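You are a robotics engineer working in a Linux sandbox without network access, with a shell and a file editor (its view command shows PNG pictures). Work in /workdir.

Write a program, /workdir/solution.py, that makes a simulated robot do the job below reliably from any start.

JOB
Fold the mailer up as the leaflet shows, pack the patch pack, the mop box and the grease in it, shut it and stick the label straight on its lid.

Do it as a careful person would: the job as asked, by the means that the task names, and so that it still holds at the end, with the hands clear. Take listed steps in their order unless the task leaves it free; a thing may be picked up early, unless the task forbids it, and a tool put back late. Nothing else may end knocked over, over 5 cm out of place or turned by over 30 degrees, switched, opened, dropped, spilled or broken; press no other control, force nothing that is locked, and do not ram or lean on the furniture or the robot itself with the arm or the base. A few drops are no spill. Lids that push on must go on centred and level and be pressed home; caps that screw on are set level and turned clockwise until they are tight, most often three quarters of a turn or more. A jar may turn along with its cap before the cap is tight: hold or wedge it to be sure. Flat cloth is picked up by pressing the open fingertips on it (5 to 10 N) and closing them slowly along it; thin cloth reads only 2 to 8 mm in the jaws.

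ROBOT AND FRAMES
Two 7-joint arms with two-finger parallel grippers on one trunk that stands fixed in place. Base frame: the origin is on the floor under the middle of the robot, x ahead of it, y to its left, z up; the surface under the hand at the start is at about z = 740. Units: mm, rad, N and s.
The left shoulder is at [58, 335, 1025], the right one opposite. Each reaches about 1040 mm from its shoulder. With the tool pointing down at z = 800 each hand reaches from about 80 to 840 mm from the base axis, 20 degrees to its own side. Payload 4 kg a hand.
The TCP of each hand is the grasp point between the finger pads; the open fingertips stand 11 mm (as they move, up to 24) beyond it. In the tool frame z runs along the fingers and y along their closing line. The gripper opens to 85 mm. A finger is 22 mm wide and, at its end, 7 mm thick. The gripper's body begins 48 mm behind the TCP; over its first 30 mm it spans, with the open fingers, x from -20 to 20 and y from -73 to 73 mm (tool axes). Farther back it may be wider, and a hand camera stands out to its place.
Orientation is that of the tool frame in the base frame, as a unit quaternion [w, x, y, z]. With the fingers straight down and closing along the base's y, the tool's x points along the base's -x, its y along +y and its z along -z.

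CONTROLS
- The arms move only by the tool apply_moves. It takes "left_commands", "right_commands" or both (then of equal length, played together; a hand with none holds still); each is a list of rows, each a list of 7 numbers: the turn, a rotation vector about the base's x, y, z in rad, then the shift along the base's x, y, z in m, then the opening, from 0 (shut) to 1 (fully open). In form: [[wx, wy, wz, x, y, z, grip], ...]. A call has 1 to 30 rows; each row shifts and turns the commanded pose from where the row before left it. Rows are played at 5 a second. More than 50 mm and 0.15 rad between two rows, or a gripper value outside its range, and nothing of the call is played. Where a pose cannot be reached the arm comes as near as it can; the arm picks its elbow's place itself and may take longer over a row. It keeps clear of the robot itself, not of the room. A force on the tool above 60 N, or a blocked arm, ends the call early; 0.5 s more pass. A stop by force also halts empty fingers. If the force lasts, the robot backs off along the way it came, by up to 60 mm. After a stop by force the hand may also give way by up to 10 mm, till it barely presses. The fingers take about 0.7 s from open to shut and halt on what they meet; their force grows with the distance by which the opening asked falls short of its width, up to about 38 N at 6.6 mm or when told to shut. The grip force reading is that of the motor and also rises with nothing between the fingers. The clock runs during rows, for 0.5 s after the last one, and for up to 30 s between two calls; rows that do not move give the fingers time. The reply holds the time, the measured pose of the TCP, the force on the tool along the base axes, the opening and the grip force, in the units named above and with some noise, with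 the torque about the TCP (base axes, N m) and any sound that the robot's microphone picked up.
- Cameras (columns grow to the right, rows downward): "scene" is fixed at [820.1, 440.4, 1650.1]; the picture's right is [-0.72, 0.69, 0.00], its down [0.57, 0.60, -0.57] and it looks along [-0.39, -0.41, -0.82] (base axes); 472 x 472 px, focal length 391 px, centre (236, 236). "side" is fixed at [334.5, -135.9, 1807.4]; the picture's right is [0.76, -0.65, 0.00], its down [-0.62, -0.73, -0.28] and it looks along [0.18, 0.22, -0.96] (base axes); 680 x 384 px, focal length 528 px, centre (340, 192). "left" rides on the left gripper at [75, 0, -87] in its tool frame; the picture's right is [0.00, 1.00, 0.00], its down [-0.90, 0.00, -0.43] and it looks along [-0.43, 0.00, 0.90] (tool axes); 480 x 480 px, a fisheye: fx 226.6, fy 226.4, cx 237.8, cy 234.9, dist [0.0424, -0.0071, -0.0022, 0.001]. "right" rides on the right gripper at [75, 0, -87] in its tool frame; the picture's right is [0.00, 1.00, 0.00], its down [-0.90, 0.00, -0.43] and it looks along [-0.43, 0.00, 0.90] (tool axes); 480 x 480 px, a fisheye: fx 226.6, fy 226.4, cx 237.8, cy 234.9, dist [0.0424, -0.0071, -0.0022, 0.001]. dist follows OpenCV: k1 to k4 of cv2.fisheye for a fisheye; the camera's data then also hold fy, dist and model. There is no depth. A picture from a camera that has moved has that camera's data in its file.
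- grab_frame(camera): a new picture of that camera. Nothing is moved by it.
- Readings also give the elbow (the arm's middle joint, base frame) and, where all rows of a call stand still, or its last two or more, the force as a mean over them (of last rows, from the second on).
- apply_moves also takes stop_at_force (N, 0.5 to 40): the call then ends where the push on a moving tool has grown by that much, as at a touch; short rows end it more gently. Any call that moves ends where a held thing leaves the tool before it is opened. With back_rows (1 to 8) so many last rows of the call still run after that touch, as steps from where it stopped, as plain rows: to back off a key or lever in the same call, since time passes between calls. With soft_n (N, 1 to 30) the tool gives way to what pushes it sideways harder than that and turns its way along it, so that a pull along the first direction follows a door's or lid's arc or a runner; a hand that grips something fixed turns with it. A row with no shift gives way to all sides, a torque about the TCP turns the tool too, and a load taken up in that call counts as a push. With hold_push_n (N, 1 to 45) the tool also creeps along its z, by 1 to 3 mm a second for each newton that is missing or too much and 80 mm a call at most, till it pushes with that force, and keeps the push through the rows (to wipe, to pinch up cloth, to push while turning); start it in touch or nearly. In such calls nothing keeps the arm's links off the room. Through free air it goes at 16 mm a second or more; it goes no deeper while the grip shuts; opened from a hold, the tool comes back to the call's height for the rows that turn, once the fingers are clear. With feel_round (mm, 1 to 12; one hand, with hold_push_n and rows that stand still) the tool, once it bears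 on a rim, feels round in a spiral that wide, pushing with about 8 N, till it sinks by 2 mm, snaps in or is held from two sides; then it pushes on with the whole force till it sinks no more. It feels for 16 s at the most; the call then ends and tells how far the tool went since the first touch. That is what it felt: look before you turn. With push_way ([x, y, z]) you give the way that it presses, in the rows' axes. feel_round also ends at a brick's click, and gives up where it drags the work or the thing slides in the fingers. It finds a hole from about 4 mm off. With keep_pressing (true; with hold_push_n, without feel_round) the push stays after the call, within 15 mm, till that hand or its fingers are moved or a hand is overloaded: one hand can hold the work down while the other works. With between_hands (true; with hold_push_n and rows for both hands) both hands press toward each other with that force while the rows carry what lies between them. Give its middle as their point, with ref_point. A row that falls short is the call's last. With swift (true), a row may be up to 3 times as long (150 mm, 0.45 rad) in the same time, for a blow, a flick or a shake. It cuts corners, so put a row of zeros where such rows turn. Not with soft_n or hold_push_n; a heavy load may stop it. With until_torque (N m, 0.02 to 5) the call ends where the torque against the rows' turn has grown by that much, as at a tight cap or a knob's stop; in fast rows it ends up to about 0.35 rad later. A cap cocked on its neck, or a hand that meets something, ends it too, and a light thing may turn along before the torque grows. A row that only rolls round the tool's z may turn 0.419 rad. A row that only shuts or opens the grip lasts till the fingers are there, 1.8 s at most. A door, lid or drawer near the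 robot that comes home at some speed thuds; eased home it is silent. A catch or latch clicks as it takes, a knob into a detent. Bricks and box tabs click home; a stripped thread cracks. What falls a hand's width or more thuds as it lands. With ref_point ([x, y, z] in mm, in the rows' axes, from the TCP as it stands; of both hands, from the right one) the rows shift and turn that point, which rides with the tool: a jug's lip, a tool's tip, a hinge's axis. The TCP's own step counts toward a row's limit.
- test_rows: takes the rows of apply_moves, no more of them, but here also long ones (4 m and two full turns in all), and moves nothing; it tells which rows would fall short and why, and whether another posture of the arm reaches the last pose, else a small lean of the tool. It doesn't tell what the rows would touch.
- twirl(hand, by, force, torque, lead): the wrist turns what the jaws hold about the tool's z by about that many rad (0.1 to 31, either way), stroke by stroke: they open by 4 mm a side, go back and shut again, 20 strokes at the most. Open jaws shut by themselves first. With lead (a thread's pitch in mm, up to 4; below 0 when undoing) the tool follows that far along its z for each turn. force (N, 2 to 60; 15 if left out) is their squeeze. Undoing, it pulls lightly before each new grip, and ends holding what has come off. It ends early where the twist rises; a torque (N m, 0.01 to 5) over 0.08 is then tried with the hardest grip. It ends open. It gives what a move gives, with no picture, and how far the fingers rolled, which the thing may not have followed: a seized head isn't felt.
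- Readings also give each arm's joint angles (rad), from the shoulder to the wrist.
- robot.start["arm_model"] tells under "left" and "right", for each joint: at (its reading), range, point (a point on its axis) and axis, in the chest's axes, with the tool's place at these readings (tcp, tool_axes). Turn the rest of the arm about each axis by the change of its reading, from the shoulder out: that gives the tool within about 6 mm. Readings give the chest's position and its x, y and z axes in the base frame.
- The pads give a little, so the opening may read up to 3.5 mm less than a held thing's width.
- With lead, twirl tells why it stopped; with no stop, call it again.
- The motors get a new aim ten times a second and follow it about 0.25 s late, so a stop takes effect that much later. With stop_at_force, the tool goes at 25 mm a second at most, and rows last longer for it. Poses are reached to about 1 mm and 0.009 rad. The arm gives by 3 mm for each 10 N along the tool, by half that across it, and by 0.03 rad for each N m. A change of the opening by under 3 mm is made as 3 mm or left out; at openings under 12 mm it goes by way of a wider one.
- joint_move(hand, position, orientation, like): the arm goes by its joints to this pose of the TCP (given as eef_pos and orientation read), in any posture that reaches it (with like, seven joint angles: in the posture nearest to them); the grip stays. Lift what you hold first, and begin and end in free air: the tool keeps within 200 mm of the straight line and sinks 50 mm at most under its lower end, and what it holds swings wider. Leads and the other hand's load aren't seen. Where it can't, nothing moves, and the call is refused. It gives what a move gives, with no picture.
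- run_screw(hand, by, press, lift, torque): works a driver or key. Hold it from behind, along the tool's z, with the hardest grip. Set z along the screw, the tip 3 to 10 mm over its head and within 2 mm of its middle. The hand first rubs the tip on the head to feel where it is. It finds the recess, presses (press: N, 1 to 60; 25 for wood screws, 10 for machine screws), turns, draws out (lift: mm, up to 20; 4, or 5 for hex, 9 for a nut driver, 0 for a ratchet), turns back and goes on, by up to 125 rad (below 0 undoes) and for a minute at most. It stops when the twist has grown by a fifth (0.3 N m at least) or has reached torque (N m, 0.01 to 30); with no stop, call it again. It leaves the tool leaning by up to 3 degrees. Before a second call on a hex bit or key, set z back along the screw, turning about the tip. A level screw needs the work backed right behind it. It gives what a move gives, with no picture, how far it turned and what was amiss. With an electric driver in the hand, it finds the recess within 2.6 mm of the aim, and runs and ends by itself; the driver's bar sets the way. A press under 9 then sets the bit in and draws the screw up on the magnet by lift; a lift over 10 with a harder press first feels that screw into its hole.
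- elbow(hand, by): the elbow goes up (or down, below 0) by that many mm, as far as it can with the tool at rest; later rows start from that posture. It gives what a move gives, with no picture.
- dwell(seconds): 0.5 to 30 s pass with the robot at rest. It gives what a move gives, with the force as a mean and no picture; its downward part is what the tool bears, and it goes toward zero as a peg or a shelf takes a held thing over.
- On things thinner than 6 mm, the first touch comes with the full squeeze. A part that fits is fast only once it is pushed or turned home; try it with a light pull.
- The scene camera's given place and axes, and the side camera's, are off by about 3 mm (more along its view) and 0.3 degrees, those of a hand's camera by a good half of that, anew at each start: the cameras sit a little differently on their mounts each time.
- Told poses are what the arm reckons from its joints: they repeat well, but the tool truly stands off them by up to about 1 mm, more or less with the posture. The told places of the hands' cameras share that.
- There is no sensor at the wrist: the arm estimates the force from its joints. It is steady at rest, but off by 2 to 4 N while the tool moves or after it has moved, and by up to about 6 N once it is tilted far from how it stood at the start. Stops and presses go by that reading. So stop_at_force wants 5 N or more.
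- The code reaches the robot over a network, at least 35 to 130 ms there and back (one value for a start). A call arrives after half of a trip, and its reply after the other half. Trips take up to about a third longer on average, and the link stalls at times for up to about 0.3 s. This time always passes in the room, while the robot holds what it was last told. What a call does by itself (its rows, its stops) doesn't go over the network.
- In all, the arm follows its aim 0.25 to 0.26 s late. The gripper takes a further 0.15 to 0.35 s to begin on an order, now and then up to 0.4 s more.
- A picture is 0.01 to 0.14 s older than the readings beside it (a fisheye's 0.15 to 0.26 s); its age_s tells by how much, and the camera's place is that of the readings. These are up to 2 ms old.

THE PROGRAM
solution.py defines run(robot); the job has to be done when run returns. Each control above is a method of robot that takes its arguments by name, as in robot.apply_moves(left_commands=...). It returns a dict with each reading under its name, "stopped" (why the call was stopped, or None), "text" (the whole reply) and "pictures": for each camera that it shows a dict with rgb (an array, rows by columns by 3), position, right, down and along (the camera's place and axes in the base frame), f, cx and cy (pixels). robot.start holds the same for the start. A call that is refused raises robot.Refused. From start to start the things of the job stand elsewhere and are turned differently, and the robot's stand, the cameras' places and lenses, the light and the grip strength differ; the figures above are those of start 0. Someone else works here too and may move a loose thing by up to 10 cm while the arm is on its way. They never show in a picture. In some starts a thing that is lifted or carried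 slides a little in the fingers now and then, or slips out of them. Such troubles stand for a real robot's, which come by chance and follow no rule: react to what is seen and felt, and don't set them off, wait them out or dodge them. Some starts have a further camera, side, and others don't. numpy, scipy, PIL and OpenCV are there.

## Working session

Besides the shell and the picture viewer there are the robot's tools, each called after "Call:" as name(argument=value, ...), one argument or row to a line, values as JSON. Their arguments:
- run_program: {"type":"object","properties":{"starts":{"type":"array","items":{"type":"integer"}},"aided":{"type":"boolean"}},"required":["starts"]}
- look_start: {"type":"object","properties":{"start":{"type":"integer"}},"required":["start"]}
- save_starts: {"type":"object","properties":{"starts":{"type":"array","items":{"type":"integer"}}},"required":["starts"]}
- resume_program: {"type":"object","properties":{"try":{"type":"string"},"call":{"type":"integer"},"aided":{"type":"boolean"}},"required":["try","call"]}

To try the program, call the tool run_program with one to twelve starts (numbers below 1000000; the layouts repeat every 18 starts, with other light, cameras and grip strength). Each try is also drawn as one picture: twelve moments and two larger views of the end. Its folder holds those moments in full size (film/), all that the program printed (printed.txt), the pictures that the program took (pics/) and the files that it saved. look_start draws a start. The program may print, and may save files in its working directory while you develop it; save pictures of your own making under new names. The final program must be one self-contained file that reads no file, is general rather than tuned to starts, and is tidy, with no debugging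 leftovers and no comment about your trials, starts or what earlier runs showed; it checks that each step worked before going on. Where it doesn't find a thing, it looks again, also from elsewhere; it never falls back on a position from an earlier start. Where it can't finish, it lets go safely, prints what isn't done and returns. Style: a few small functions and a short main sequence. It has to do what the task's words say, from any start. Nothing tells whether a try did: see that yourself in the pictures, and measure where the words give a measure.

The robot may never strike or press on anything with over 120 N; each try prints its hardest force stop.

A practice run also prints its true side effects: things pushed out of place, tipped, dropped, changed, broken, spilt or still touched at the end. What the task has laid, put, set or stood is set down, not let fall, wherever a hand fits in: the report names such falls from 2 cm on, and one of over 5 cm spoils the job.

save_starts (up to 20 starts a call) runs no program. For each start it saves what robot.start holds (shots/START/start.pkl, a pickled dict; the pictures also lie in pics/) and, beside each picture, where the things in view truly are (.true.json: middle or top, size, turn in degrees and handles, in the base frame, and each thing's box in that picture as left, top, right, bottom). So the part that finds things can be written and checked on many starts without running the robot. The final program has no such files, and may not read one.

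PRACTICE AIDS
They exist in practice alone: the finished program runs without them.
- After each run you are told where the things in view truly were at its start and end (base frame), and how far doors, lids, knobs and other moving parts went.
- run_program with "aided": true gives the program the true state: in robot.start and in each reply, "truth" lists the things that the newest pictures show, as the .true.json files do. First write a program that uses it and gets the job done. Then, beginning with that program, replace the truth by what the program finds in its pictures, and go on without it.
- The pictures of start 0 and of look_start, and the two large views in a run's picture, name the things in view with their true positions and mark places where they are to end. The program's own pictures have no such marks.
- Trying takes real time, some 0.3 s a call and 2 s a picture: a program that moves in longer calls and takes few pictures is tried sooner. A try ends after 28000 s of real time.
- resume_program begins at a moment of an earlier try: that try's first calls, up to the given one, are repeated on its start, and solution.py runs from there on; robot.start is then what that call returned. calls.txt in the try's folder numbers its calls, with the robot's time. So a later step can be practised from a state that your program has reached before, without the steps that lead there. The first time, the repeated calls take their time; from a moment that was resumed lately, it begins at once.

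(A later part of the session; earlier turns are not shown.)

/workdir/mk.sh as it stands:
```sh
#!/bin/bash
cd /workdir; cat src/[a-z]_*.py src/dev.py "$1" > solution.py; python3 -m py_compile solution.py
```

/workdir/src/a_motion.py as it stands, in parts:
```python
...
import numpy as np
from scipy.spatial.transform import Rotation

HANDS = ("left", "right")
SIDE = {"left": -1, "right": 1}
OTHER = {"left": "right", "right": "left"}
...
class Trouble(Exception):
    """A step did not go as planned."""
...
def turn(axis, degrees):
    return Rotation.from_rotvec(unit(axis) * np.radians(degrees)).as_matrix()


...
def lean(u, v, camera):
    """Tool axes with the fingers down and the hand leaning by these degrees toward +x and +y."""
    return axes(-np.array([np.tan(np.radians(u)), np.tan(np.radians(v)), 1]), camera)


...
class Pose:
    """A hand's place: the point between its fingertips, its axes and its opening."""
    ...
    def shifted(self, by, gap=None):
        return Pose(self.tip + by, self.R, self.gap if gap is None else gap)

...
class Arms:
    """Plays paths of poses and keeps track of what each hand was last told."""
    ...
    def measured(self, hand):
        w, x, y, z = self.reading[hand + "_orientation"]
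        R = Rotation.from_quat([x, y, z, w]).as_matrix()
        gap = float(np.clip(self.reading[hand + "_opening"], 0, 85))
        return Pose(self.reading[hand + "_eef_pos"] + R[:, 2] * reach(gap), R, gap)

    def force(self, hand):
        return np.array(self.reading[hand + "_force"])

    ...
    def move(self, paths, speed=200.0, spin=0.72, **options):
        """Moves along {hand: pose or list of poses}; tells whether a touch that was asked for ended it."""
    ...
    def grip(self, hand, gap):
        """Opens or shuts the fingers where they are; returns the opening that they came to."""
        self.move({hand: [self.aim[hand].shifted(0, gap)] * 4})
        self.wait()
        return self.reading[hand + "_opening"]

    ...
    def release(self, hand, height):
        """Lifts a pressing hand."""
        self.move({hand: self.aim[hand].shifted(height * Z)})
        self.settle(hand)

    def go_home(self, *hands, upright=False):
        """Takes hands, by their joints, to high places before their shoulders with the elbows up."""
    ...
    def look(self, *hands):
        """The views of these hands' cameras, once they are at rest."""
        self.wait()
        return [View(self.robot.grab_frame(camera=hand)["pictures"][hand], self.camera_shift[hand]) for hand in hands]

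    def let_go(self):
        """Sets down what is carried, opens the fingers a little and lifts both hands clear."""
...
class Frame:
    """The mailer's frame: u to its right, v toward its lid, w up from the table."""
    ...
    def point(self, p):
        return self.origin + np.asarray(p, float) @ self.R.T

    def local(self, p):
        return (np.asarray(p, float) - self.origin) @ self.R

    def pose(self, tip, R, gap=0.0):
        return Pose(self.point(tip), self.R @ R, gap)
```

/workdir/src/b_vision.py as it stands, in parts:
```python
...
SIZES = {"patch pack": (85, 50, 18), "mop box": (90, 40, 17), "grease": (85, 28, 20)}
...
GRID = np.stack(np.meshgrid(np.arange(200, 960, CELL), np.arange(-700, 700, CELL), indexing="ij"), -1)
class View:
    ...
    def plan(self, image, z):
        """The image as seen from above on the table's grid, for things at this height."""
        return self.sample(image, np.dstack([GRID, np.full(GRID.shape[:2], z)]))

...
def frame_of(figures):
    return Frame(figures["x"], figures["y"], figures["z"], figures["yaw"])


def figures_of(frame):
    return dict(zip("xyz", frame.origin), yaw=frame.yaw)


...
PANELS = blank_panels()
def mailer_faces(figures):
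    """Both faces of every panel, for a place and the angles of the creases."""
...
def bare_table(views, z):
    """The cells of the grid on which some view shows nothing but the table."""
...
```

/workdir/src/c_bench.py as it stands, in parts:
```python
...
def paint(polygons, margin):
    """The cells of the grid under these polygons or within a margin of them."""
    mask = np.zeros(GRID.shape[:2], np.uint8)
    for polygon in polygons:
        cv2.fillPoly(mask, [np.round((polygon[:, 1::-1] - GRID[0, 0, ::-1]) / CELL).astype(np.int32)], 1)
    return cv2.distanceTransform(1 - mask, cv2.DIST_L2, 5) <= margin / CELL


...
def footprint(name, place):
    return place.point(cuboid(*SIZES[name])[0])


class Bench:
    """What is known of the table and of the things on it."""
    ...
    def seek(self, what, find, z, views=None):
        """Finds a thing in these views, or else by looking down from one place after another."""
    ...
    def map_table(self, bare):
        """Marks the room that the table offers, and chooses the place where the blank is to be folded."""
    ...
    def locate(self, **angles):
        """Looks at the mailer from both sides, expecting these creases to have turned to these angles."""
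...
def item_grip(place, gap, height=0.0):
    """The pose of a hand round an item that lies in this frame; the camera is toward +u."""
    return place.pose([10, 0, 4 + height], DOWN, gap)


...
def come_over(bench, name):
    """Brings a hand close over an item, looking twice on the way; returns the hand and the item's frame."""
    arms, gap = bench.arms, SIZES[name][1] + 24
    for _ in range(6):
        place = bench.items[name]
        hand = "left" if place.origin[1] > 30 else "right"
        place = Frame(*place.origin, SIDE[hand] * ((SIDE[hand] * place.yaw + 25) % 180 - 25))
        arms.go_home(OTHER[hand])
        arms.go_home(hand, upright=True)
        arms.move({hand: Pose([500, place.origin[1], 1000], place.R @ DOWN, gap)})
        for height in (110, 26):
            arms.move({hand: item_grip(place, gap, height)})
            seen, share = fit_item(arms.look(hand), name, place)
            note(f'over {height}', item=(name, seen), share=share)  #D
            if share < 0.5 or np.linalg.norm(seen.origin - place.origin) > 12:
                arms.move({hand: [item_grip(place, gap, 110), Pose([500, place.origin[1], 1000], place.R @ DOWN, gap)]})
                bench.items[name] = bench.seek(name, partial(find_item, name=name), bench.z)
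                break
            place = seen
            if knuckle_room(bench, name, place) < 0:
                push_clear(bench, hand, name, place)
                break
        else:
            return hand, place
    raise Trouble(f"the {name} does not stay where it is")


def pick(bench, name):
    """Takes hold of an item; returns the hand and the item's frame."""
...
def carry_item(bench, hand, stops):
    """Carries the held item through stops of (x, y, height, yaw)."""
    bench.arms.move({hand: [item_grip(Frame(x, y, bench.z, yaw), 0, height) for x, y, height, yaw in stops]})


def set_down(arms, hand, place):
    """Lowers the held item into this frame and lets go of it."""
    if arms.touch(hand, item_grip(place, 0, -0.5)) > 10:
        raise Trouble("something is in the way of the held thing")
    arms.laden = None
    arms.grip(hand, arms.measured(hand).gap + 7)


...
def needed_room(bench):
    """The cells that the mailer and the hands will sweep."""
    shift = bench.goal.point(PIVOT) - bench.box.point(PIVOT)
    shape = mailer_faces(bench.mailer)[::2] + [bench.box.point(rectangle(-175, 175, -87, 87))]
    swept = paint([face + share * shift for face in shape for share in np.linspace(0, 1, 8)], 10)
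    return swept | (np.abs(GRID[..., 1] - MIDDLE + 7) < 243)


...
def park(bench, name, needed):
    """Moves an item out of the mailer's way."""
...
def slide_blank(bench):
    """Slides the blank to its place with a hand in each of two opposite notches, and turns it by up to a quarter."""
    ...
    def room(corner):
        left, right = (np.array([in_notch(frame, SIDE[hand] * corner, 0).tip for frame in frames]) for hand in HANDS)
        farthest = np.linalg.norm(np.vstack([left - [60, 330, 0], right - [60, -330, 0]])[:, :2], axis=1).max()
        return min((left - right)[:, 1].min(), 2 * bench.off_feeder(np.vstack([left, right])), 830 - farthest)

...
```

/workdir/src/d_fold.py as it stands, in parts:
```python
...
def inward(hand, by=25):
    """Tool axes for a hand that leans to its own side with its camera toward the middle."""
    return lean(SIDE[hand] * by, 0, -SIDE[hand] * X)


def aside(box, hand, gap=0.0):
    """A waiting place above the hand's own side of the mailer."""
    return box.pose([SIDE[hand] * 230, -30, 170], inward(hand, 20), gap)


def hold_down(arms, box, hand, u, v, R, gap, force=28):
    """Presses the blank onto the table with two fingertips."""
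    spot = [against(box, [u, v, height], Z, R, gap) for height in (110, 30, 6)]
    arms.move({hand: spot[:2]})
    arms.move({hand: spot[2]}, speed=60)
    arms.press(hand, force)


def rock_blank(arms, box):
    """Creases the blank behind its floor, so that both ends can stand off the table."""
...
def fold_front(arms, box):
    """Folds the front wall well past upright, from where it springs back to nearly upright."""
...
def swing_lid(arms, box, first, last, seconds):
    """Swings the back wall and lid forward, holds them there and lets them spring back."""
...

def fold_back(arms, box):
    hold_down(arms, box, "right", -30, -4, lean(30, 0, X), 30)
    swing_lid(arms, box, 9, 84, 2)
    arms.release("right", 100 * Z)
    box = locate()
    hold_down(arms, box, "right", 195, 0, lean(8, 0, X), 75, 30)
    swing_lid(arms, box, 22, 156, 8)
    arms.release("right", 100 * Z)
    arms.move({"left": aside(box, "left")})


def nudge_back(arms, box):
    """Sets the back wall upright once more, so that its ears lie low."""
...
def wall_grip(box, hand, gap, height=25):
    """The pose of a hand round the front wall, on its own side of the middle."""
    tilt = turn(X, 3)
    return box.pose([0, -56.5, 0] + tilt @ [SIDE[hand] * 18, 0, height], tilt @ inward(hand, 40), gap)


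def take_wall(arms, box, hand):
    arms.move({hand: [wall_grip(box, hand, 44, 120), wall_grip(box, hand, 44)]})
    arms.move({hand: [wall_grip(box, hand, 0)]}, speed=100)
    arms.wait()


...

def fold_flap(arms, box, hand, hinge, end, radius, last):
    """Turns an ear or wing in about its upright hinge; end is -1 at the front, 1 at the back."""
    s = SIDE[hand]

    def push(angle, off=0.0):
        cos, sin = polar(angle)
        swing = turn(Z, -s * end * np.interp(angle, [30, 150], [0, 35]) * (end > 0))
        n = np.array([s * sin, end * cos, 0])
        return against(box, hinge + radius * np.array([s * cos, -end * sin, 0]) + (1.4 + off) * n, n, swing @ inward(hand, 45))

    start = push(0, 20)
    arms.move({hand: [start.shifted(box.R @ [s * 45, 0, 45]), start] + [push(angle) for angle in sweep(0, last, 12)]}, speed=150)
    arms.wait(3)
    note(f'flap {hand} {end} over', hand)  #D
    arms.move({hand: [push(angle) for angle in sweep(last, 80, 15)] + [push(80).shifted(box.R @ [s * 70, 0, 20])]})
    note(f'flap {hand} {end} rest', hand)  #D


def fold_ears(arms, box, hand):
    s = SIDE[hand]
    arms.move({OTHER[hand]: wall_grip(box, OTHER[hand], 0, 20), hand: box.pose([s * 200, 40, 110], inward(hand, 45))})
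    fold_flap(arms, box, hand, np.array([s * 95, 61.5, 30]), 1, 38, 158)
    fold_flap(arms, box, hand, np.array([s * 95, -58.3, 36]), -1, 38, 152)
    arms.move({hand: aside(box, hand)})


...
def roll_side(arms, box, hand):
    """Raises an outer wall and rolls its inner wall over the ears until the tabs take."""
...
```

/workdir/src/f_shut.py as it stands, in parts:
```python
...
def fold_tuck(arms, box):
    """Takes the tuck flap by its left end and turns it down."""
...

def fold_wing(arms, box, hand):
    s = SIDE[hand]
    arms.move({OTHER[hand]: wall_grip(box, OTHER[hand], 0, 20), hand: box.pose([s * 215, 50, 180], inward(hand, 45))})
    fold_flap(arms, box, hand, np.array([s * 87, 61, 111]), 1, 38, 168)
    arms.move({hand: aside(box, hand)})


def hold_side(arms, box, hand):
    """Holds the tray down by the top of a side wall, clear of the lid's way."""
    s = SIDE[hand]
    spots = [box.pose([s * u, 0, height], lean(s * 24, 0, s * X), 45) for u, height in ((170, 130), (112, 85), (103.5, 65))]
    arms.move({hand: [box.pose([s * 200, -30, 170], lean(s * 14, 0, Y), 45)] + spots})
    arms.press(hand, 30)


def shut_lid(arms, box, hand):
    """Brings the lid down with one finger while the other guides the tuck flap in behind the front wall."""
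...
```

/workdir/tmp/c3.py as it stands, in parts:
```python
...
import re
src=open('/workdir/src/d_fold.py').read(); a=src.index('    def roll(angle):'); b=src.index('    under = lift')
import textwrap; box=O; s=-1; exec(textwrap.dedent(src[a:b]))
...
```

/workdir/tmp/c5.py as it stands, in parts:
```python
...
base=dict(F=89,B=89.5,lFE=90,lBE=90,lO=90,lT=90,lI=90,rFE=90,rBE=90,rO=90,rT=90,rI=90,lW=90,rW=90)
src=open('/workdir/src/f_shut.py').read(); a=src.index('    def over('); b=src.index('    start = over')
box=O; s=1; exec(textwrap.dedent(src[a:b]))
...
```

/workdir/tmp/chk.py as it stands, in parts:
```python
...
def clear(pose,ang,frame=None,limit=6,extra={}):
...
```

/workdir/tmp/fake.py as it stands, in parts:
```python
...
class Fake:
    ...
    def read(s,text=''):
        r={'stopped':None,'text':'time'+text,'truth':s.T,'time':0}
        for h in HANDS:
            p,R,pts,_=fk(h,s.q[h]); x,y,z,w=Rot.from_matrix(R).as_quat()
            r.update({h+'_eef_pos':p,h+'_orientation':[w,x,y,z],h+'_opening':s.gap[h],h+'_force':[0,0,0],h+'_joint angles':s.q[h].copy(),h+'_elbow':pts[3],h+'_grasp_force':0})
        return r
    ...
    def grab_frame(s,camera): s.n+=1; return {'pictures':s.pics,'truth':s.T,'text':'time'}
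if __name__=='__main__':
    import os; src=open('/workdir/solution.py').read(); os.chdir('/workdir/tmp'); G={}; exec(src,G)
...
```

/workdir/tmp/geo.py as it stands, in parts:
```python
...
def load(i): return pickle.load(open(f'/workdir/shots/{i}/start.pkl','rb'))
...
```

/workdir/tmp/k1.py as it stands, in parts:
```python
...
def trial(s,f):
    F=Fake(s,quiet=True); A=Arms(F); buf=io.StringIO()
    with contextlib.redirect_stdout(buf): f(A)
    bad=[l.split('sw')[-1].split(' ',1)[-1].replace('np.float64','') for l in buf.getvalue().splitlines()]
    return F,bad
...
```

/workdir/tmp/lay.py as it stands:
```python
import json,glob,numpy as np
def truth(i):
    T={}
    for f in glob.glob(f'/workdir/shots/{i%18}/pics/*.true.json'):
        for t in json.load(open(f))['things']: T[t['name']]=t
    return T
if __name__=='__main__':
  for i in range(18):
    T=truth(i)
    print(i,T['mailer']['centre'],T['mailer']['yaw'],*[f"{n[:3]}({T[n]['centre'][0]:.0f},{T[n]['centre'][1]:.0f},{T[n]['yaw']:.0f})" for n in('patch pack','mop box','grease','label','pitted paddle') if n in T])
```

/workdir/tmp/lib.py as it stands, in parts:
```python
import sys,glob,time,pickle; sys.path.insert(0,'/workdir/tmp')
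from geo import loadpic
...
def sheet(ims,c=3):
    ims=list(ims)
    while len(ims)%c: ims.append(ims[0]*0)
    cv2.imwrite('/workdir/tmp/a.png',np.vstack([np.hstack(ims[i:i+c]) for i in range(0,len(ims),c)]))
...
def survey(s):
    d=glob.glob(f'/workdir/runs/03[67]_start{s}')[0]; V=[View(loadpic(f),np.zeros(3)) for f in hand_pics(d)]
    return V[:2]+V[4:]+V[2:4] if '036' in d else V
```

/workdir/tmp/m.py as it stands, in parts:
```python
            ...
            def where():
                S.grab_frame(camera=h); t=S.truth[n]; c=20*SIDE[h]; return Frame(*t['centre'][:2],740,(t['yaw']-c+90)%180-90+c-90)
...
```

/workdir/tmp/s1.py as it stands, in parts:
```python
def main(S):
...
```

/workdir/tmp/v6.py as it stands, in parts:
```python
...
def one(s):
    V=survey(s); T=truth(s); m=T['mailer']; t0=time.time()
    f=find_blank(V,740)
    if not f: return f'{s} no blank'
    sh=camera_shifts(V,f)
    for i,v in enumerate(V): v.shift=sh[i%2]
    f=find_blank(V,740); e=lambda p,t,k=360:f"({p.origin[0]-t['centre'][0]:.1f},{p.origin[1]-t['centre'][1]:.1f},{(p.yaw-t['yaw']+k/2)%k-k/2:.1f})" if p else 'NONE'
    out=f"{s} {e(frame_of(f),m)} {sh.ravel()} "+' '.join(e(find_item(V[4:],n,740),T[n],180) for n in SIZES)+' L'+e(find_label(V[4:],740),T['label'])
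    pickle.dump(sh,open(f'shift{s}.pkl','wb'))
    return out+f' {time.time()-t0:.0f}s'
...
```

```bash
cd /workdir && sed -i 's/^from scipy.spatial.transform/from scipy import ndimage\nfrom scipy.spatial.transform/' src/a_motion.py && python3 - <<'E'
import re
p='src/d_fold.py'; s=open(p).read()
s=re.sub(r'arms\.release\(("?\w+"?), (\d+) \* Z\)',r'arms.release(\1, \2)',s)
s=s.replace('''def fold_back(arms, box):
    hold_down(arms, box, "right", -30, -4, lean(30, 0, X), 30)
    swing_lid(arms, box, 9, 84, 2)
    arms.release("right", 100)
    box = locate()
''','''def raise_front(bench):
    bench.arms.go_home("left")
    bench.arms.go_home("right", upright=True)
    rock_blank(bench.arms, bench.box)
    fold_front(bench.arms, Frame(*bench.box.point([0, 6, 0]), bench.box.yaw))


def raise_back(bench):
    arms, box = bench.arms, bench.box
    arms.go_home("right", upright=True)
    hold_down(arms, box, "right", -30, -4, lean(30, 0, X), 30)
    swing_lid(arms, box, 9, 84, 2)
    arms.release("right", 100)
''')
a=s.index('def take_wall'); b=s.index('def fold_flap')
s=s[:a]+'''def slide_tray(bench, hand, x, y):
    """Slides the tray, which this hand holds by its front wall, to a place and squares it up."""
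    bench.mailer.update(x=x, y=y, yaw=-90)
    bench.arms.move({hand: wall_grip(bench.box, hand, 0, 26)}, speed=80)


@contextmanager
def holding(bench, hand, x, y):
    """Holds the tray by its front wall at this place while the other hand works on it."""
    arms = bench.arms
    arms.go_home(*HANDS)
    arms.move({hand: [wall_grip(bench.box, hand, 44, 120), wall_grip(bench.box, hand, 44)]})
    arms.grip(hand, 0)
    note('wall gripped')  #D
    slide_tray(bench, hand, x, y)
    note('carried', OTHER[hand])  #D
    yield
    arms.move({hand: wall_grip(bench.box, hand, 0)})
    arms.grip(hand, 30)
    arms.move({hand: [wall_grip(bench.box, hand, 30, 120), aside(bench.box, hand)]})


'''+s[b:]
s=s.replace('''def fold_ears(arms, box, hand):
    s = SIDE[hand]
    arms.move({OTHER[hand]: wall_grip(box, OTHER[hand], 0, 20), hand: box.pose([s * 200, 40, 110], inward(hand, 45))})
    fold_flap(arms, box, hand, np.array([s * 95, 61.5, 30]), 1, 38, 158)
    fold_flap(arms, box, hand, np.array([s * 95, -58.3, 36]), -1, 38, 152)
    arms.move({hand: aside(box, hand)})
''','''def fold_ears(bench, hand):
    with holding(bench, OTHER[hand], 545, MIDDLE):
        arms, box, s = bench.arms, bench.box, SIDE[hand]
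        arms.move({OTHER[hand]: wall_grip(box, OTHER[hand], 0, 20), hand: box.pose([s * 200, 40, 110], inward(hand, 45))})
        fold_flap(arms, box, hand, np.array([s * 95, 61.5, 30]), 1, 38, 158)
        fold_flap(arms, box, hand, np.array([s * 95, -58.3, 36]), -1, 38, 152)
        arms.move({hand: aside(box, hand)})
        if hand == "left":
            nudge_back(arms, box)
''')
s+='''

def fold_side(bench, hand):
    with holding(bench, OTHER[hand], 580, MIDDLE + (-15 if hand == "left" else 50)):
        roll_side(bench.arms, bench.box, hand)
        slide_tray(bench, OTHER[hand], 555, MIDDLE)
'''
open(p,'w').write(s)

p='src/f_shut.py'; s=open(p).read()
s=re.sub(r'arms\.release\(("?\w+"?), (\d+) \* Z\)',r'arms.release(\1, \2)',s)
s=s.replace('''def fold_wing(arms, box, hand):
    s = SIDE[hand]
    arms.move({OTHER[hand]: wall_grip(box, OTHER[hand], 0, 20), hand: box.pose([s * 215, 50, 180], inward(hand, 45))})
    fold_flap(arms, box, hand, np.array([s * 87, 61, 111]), 1, 38, 168)
    arms.move({hand: aside(box, hand)})
''','''def turn_tuck(bench):
    with holding(bench, "right", 545, MIDDLE - 65):
        fold_tuck(bench.arms, bench.box)


def fold_wing(bench, hand):
    with holding(bench, OTHER[hand], 545, MIDDLE - 65 * (hand == "left")):
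        arms, box, s = bench.arms, bench.box, SIDE[hand]
        arms.move({OTHER[hand]: wall_grip(box, OTHER[hand], 0, 20), hand: box.pose([s * 215, 50, 180], inward(hand, 45))})
        fold_flap(arms, box, hand, np.array([s * 87, 61, 111]), 1, 38, 168)
        arms.move({hand: aside(box, hand)})
''')
s+='''

def shut(bench):
    hold_side(bench.arms, bench.box, "left")
    shut_lid(bench.arms, bench.box, "right")
    bench.arms.release("left", 60)
'''
open(p,'w').write(s)
E
cat > src/e_pack.py <<'E'


# ---------------------------------------------------------------- packing

SLOTS = {"patch pack": (-24, -38), "mop box": (28, 39), "grease": (5, 0)}


def way_in(hand, place, slot):
    """The stops from an item's place, low and clear of the lid, over a side wall to its slot."""
    s, (x, y, _), yaw = SIDE[hand], place.origin, place.yaw
    stops = [(x, y, 38, yaw)]
    if x > 510:
        stops += [(x, MIDDLE - s * 247, 38, yaw), (510, MIDDLE - s * 247, 38, yaw)]
        x = 510
    beside = MIDDLE - s * 175
    return stops + [(x, beside, 38, yaw), (510, beside, 38, (yaw + slot.yaw) / 2), (slot.origin[0], beside, 38, slot.yaw),
                    (slot.origin[0], beside + s * 25, 71, slot.yaw), (*slot.origin[:2], 71, slot.yaw)]


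def pack(bench, name):
    """Sets an item on the tray's floor and shoves it on toward a side wall, where the open hand has no room."""
    arms, box, (u, shove) = bench.arms, bench.box, SLOTS[name]
    hand, place = pick(bench, name)

    def slot(offset=0.0):
        return Frame(*box.point([u + offset, 3, 2.8]), box.yaw + 90 + 180 * SIDE[hand])

    carry_item(bench, hand, way_in(hand, place, slot()))
    set_down(arms, hand, slot())
    note('set down', item=(name, slot()))  #D
    arms.move({hand: arms.aim[hand].shifted(26 * Z)}, speed=80)
    if shove:
        behind, play = -np.sign(shove) * (SIZES[name][1] / 2 + 12.5), -np.sign(shove) * 5
        arms.grip(hand, 0)
        arms.move({hand: item_grip(slot(behind + play), 0, 24)})
        arms.move({hand: [item_grip(slot(behind + offset), 0) for offset in (play, shove, shove + play)]}, speed=50)
    arms.move({hand: [arms.aim[hand].shifted(110 * Z), box.pose([SIDE[hand] * 170, -40, 200], box.R.T @ arms.aim[hand].R)]})


def packed(bench, name):
    """Whether this item is seen to lie between the tray's walls."""
    bench.locate()
    bench.items[name] = bench.seek(name, partial(find_item, name=name), bench.z, bench.arms.look(*HANDS))
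    note('packed', item=(name, bench.items[name]))  #D
    return (np.abs(bench.box.local(footprint(name, bench.items[name]))[:, :2]) < [97, 63]).all()
E
cat > src/h_main.py <<'E'


# ---------------------------------------------------------------- the job

def in_the_way(bench):
    needed = needed_room(bench)
    return [name for name, place in bench.items.items() if needed[paint([footprint(name, place)], 0)].any()]


def arrange(bench):
    """Takes one step toward a clear table with the blank in its place."""
    blocking = in_the_way(bench)
    if blocking:
        park(bench, blocking[0], needed_room(bench))
    else:
        slide_blank(bench)


def arranged(bench):
    bench.arms.go_home(*HANDS, upright=True)
    views = bench.arms.look(*HANDS)
    bench.mailer = bench.seek("blank", find_blank, bench.z, views)
    bench.items = {name: bench.seek(name, partial(find_item, name=name), bench.z, views) for name in SIZES}
    note('arranged?', figures=bench.mailer)  #D
    return not in_the_way(bench) and np.abs(bench.goal.local(bench.box.point([[0, 0, 0], [0, 150, 0]])) - [[0, 0, 0], [0, 150, 0]]).max() < 8


def folded(angles, bench):
    """Whether these creases are seen to stand at about these angles."""
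    bench.locate(**angles)
    return all(abs(bench.mailer[name] - angle) < 20 for name, angle in angles.items())


def steps_of_job():
    """Each step's name, what is done for it, how it is checked and how often it may be tried."""
    yield "lay the blank ready", arrange, arranged, 10
    yield "raise the front wall", raise_front, partial(folded, {"floor": 19, "front": 80, "back": 19}), 2
    yield "raise the back wall", raise_back, partial(folded, {"floor": 0, "back": 78}), 2
    for hand in ("right", "left"):
        yield f"fold the {hand} ears in", partial(fold_ears, hand=hand), partial(folded, {f"{hand} front ear": 88, f"{hand} back ear": 85}), 2
    for hand in ("left", "right"):
        yield f"roll the {hand} wall", partial(fold_side, hand=hand), partial(folded, {f"{hand} outer": 90, f"{hand} top": 93, f"{hand} inner": 86}), 3
    for name in SLOTS:
        yield f"pack the {name}", partial(pack, name=name), partial(packed, name=name), 5
    yield "fold the tuck flap", turn_tuck, partial(folded, {"tuck": 66}), 3
    for hand in ("left", "right"):
        yield f"fold the {hand} wing", partial(fold_wing, hand=hand), partial(folded, {f"{hand} wing": 92}), 3
    yield "shut the lid", shut, partial(folded, {"lid": 90, "tuck": 90}), 2


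def see_through(bench, action, worked, tries):
    """Does a step until it is seen to have worked."""
    for _ in range(tries):
        try:
            action(bench)
        except Trouble as trouble:
            print("Interrupted:", trouble)
            bench.arms.let_go()
        if worked(bench):
            return
    raise Trouble("it was not seen to work")
E
cat > src/dev.py <<'E'

# ---- development aids
import pickle, os
np.set_printoptions(precision=1,suppress=True,linewidth=200)
SHORT={'front':('mailer front wall','F'),'back':('mailer back wall','B'),'lid':('mailer lid','lid'),'tuck':('mailer tuck flap','tuck')}
for s,c in(('left','l'),('right','r')):
    for m,n,k in(('front ear','front ear','FE'),('back ear','back ear','BE'),('outer','outer wall','O'),('top','wall top','T'),('inner','inner wall','I'),('wing','lid wing','W')): SHORT[f'{s} {m}']=(f'mailer {s} {n}',c+k)
LOG=open('notes.txt','w'); DEV={}
def say(*a): print(*a,file=LOG,flush=True)
class Spy:
    def __init__(s,robot,n0=0): s._r=robot; s.n=n0; s.start=robot.start; s.Refused=robot.Refused; s.truth={}; s.seen={}; s.note(robot.start); s.log=[]
    def note(s,r):
        new={t['name']:t for t in r.get('truth',[])}; s.seen.update(new); s.truth.update(new)
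    def __getattr__(s,name):
        f=getattr(s._r,name)
        def call(**kw):
            r=f(**kw); s.n+=1
            if name not in('grab_frame','dwell'): s.seen={}
            else: s.note(r)
            if 'left_eef_pos' in r or name=='grab_frame': s.log.append((s.n,name,{k:v for k,v in r.items() if k not in('pictures','text')}))
            for line in r['text'].split('\n'):
                if not re.match(r'(time|left_|right_|chest |taken|(left|right) joints allow|stops so far)',line) and name!='test_rows': say(f'   [{s.n}] '+line.replace('the force on the tool changed by as much as was asked; the commanded pose now lies on the row\'s line, as far along as the tool got','touch')[:170])
            return r
        return call
def V(v,n=1): return '('+','.join(f'{x:.{n}f}' for x in v)+')'
def note(tag,cam=None,figures=None,item=None,share=None):
    if 'A' not in DEV: return
    A=DEV['A']; S=A.robot; B=DEV.get('B'); M=frame_of(figures) if figures else B.box if B else None
    if cam and DEV.get('pics'):
        for c in cam.split(): S.grab_frame(camera=c)
    t=S.seen; m=t.get('mailer'); s=f'[{S.n}] {tag}: '+(f'q{share:.2f} ' if share is not None else '')
    if item:
        n,p=item; s+=f'{n} {V(p.origin[:2],0)} {p.yaw:.0f} '
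        if n in t: s+=f"true{V(p.local(t[n]['centre']))} {(t[n]['yaw']-p.yaw+90)%180-90:.0f} t{t[n]['tilt']}"
    else:
        if figures: s+=f"{V(M.origin[:2],0)} {M.yaw:.1f} "+' '.join(f"{SHORT[n][1] if n in SHORT else n}={figures[n]:.0f}" for n in PANELS if abs(figures.get(n,0))>.5)+' || '
        if m and M: s+=f"M{V(M.local(m['centre']))} {(m['yaw']-M.yaw+180)%360-180:.0f} t{m['tilt']} | "
        s+=' '.join(f"{k}={t[n]['now']:.0f}" for n,k in SHORT.values() if n in t and abs(t[n]['now'])>1.5)
    if not figures and M:
        for h in HANDS:
            p=A.measured(h); d=p.tip-A.aim[h].tip
            if p.tip[2]<970: s+=f" |{h[0]} {V(M.local(p.tip),0)} d{V(d@M.R,0)} f{V(A.force(h)@M.R,0)} g{A.reading[h+'_opening']}"
    say(s)
def run(robot):
    S=Spy(robot)
    try: main(S)
    finally: pickle.dump(S.log,open('log.pkl','wb'))
def job(S,first=0,last=99,state=None,pics=False):
    import base64,zlib
    A=DEV['A']=Arms(S); DEV['pics']=pics
    if state:
        d=pickle.loads(zlib.decompress(base64.b64decode(state))); S.n=d['n']; B=Bench.__new__(Bench); B.arms=A
        F=lambda f:Frame(*f); B.z,B.mailer,B.room=d['z'],d['mailer'],d['room']; B.label,B.goal=F(d['label']),F(d['goal']); B.items={n:F(f) for n,f in d['items'].items()}
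        A.camera_shift=d['shift']; A.aim={h:Pose(*p) for h,p in d['aim'].items()}
    else: B=Bench(A); say('z',round(B.z,1),'goal',V(B.goal.origin,0),'label',V(B.label.origin,0),round(B.label.yaw))
    DEV['B']=B; f=lambda F:(*F.origin,F.yaw); states={}
    try:
        for i,(name,*step) in enumerate(steps_of_job()):
            if first<=i<=last+1:
                states[i]=dict(n=S.n,z=B.z,mailer=dict(B.mailer),room=B.room,label=f(B.label),goal=f(B.goal),items={n:f(p) for n,p in B.items.items()},shift=A.camera_shift,aim={h:(p.tip,p.R,p.gap) for h,p in A.aim.items()})
                pickle.dump(states,open('states.pkl','wb'))
            if first<=i<=last:
                say(f"=== {i} {name} from call {S.n} t={A.reading['time']:.0f}"); see_through(B,*step)
        print('ALL DONE')
    except (Trouble,S.Refused) as e: print('FAILED',i,name,e); say('FAILED',e)
E
cat > dev.sh <<'E'
#!/bin/bash
# dev.sh [first last [RUNDIR]] ; PICS=1 for extra pictures
cd /workdir; python3 - "$@" <<'P'
import sys,pickle,base64,zlib,glob,os
a=sys.argv[1:]; first,last=(int(a[0]),int(a[1])) if a else (0,99); st=None
if len(a)>2:
    d=pickle.load(open(glob.glob(f'runs/{a[2]}*/states.pkl')[0],'rb'))[first]; st=base64.b64encode(zlib.compress(pickle.dumps(d))).decode(); print('resume at call',d['n'])
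open('tmp/job.py','w').write(f"def main(S): job(S,{first},{last},{st!r},{bool(os.environ.get('PICS'))})\n")
P
./mk.sh tmp/job.py
E
chmod +x dev.sh; ./dev.sh 0 0
cd tmp; cat > c8.py <<'E'
exec(open('chk.py').read())
ang=dict(F=90,B=90,lFE=90,lBE=90,rFE=90,rBE=90,lO=90,lT=93,lI=86,rO=90,rT=93,rI=86)
for n,(u,sh) in SLOTS.items():
    w=SIZES[n][1]
    for lid in (0,6):
        ang['lid']=lid
        print(n,lid,[clear(item_grip(Frame(u+o,3,2.8,-90),g,h),ang,limit=12) for o,g,h in((0,w+7,0),(0,w+7,26),(0,w,68),(sh-np.sign(sh)*(w/2+12.5),0,0))])
E
python3 c8.py
```

```text
patch pack 0 ['base:pad=4 lI:follower=5 lT:coupler=6 lI:coupler=6 lT:follower=7 lid:block=9', 'lid:block=9 tuck:block=9', 'tuck:block=9', 'base:pad=4 lid:block=9 base:heel=11']
patch pack 6 ['lid:block=-0 base:pad=4 lI:follower=5 lT:coupler=6 lI:coupler=6 tuck:wrist=6', 'tuck:block=-3 lid:block=-2 tuck:wrist=6 tuck:body=10', 'tuck:block=-7 tuck:body=8 lid:block=11', 'lid:block=-1 base:pad=4 tuck:wrist=6 base:heel=11']
mop box 0 ['base:pad=4 rI:follower=6 rT:coupler=7 rI:coupler=7 rT:follower=8 lid:block=9', 'lid:block=9 tuck:block=9', 'tuck:block=9', 'base:pad=4 lid:block=9 base:heel=11']
mop box 6 ['lid:block=-0 base:pad=4 tuck:wrist=6 rI:follower=6 rT:coupler=7 rI:coupler=7', 'tuck:block=-3 lid:block=-2 tuck:wrist=6 tuck:body=10', 'tuck:block=-7 tuck:body=8', 'lid:block=-1 base:pad=4 tuck:wrist=6 base:heel=11']
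grease 0 ['base:pad=4 lid:block=9 base:heel=11', 'lid:block=9 tuck:block=9', 'tuck:block=9', 'base:pad=4 lid:block=9 base:heel=11']
grease 6 ['lid:block=-1 base:pad=4 tuck:wrist=6 base:heel=11', 'tuck:block=-3 lid:block=-2 tuck:wrist=6 tuck:body=10', 'tuck:block=-7 tuck:body=8', 'lid:block=-1 base:pad=4 tuck:wrist=6 base:heel=11']
```

```bash
cd /workdir/tmp && cat > p2.py <<'E'
import sys; sys.path.insert(0,'/workdir/tmp')
from fake import Fake
import io,contextlib,lib
from lib import *
from multiprocessing import Pool
G=lib.G; G['note']=lambda *a,**k:None
def bench(s):
    V=survey(s); sh=pickle.load(open(f'shift{s}.pkl','rb')); T=truth(s)
    for i,v in enumerate(V): v.shift=sh[i%2]
    F=Fake(s%18,quiet=True); A=Arms(F); B=Bench.__new__(Bench); B.arms=A; B.z=740
    m=T['mailer']; B.mailer=dict(x=m['centre'][0],y=m['centre'][1],z=740,yaw=m['yaw']); B.label=Frame(*T['label']['centre'],T['label']['yaw'])
    B.items={n:Frame(*T[n]['centre'][:2],740,T[n]['yaw']) for n in SIZES}; B.map_table(bare_table(V,740))
    A.look=lambda *h:None; G['fit_item']=lambda v,n,p:(p,1)
    g=A.grip
    def grip(h,gap): g(h,gap); return 20
    A.grip=grip; A.touch=lambda h,p:A.move({h:p}) and 0
    return V,F,A,B
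def one(s):
    V,F,A,B=bench(s); buf=io.StringIO()
    rgb=lambda v:np.dstack([v.plan(v.picture['rgb'][...,c],740) for c in(2,1,0)])
    im=np.where(GRID[...,1:]>0,rgb(V[4]),rgb(V[5])); im[~B.room]*=.55; im[needed_room(B)]+=[40,0,0]
    im=cv2.resize(np.clip(im,0,255).astype(np.uint8)[::-1,::-1],None,fx=1.6,fy=1.6)
    P=lambda p:np.round((np.array([698,958])-np.array(p)[...,1::-1])*.4).astype(np.int32)
    with contextlib.redirect_stdout(buf):
        A.go_home(*HANDS,upright=True)
        try:
            while in_the_way(B):
                n=in_the_way(B)[0]; a=B.items[n]; park(B,n,needed_room(B)); A.go_home(*HANDS,upright=True)
                cv2.line(im,P(a.origin),P(B.items[n].origin),(0,0,255),1); print('park',n[:3],B.items[n].origin[:2])
            for n,p in B.items.items(): cv2.polylines(im,[P(footprint(n,p))],True,(0,0,255),1)
            for k in range(3):
                n0=len(F.hist); box=B.box; slide_blank(B); off=(box.yaw+90+180)%360-180; yaw=-90+(90*np.sign(off) if abs(off)>95 else 0)
                for h in HANDS: cv2.polylines(im,[P([x[1][h][0] for x in F.hist[n0:] if x[1][h][0][2]<800])],False,(0,255,0),1)
                B.mailer=figures_of(Frame(*(B.goal.point(PIVOT)-turn(Z,yaw)@PIVOT),yaw)); A.go_home(*HANDS,upright=True)
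                if yaw==-90: break
            cv2.polylines(im,[P(f) for f in mailer_faces(B.mailer)[::2]],True,(255,255,0),1)
            print('fold'); raise_front(B); A.go_home(*HANDS); raise_back(B); A.go_home(*HANDS); B.mailer.update(x=555)
            for n in SLOTS:
                a=B.items[n]; print('pack',n[:3]); n0=len(F.hist); pack(B,n); A.go_home(*HANDS)
                if np.linalg.norm(B.items[n].origin-a.origin)>5: print('pushed',B.items[n].origin-a.origin)
        except Trouble as e: print('TROUBLE',e)
    cv2.putText(im,str(s%18),(5,25),0,.8,(0,0,255),2)
    return im,f'{s%18} xc{B.goal.origin[0]:.0f} '+' '.join(l.split('sw')[-1].split(' ',1)[-1].replace('np.float64','') if l.startswith('  <') else '|'+l for l in buf.getvalue().splitlines())
if __name__=='__main__':
    R=Pool(2).map(one,[int(a)+18 for a in sys.argv[1:]] or range(18,36)); print('\n'.join(r[1] for r in R)); sheet([r[0] for r in R])
E
time python3 p2.py
```

```text
0 xc470 |park pat [412. 336.] |fold |pack pat |pack mop |pack gre
1 xc452 |park pat [676. 336.] |park mop [552. 332.] |fold |pack pat |pack mop |pack gre
2 xc470 |park pat [448. 340.] |park mop [644. 332.] |fold |pack pat |pack mop |pack gre wall=-447.87 wall=-458.1 wall=-461.64 wall=-459.37 wall=-456.21 wall=-456.75 wall=-456.9 wall=-461.36
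3 xc470 |park mop [564. 344.] rSHORT=-3.44 rlim=((0.05), 4) rjump=-1.85 |fold |pack pat |pack mop |pack gre
4 xc436 |park pat [564. 336.] wall=-417.54 wall=-405.2 wall=-405.31 wall=-440.8 |park gre [ 388. -220.] |fold |pack pat |pack mop |pack gre
5 xc470 |park pat [752. 336.] |TROUBLE there is no free place for the mop box
6 xc444 |park pat [396. 336.] |fold |pack pat |pack mop |pack gre |pushed [-22.9 -32.8   0. ]
7 xc470 |park pat [748. 336.] |park gre [ 496. -216.] |fold |pack pat |pack mop |pack gre
8 xc470 |park pat [688. 336.] |TROUBLE there is no free place for the mop box
9 xc404 |TROUBLE there is no free place for the patch pack
10 xc444 |park pat [644. 336.] |TROUBLE there is no free place for the mop box
11 xc514 |fold |pack pat |pack mop |pack gre wall=-405.69 wall=-414.89 |TROUBLE there is no room for a hand at the grease
12 xc460 |park pat [352. 336.] |park mop [644. 332.] |park gre [ 376. -280.] rlim=((0.03), 4) |fold |pack pat |pack mop |pack gre
13 xc470 |park pat [656. 364.] |TROUBLE there is no free place for the mop box
14 xc470 |TROUBLE there is no free place for the patch pack
15 xc470 |park pat [452. 356.] |park mop [720. 332.] wall=-425.78 wall=-423.77 wall=-423.78 wall=-427.58 |park gre [ 584. -212.] |fold |pack pat |pack mop |pack gre
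16 xc470 |TROUBLE there is no free place for the patch pack
17 xc470 |park pat [400. 336.] |fold |pack pat |pack mop |pack gre
real	0m19.547s
user	0m34.956s
sys	0m0.280s
```

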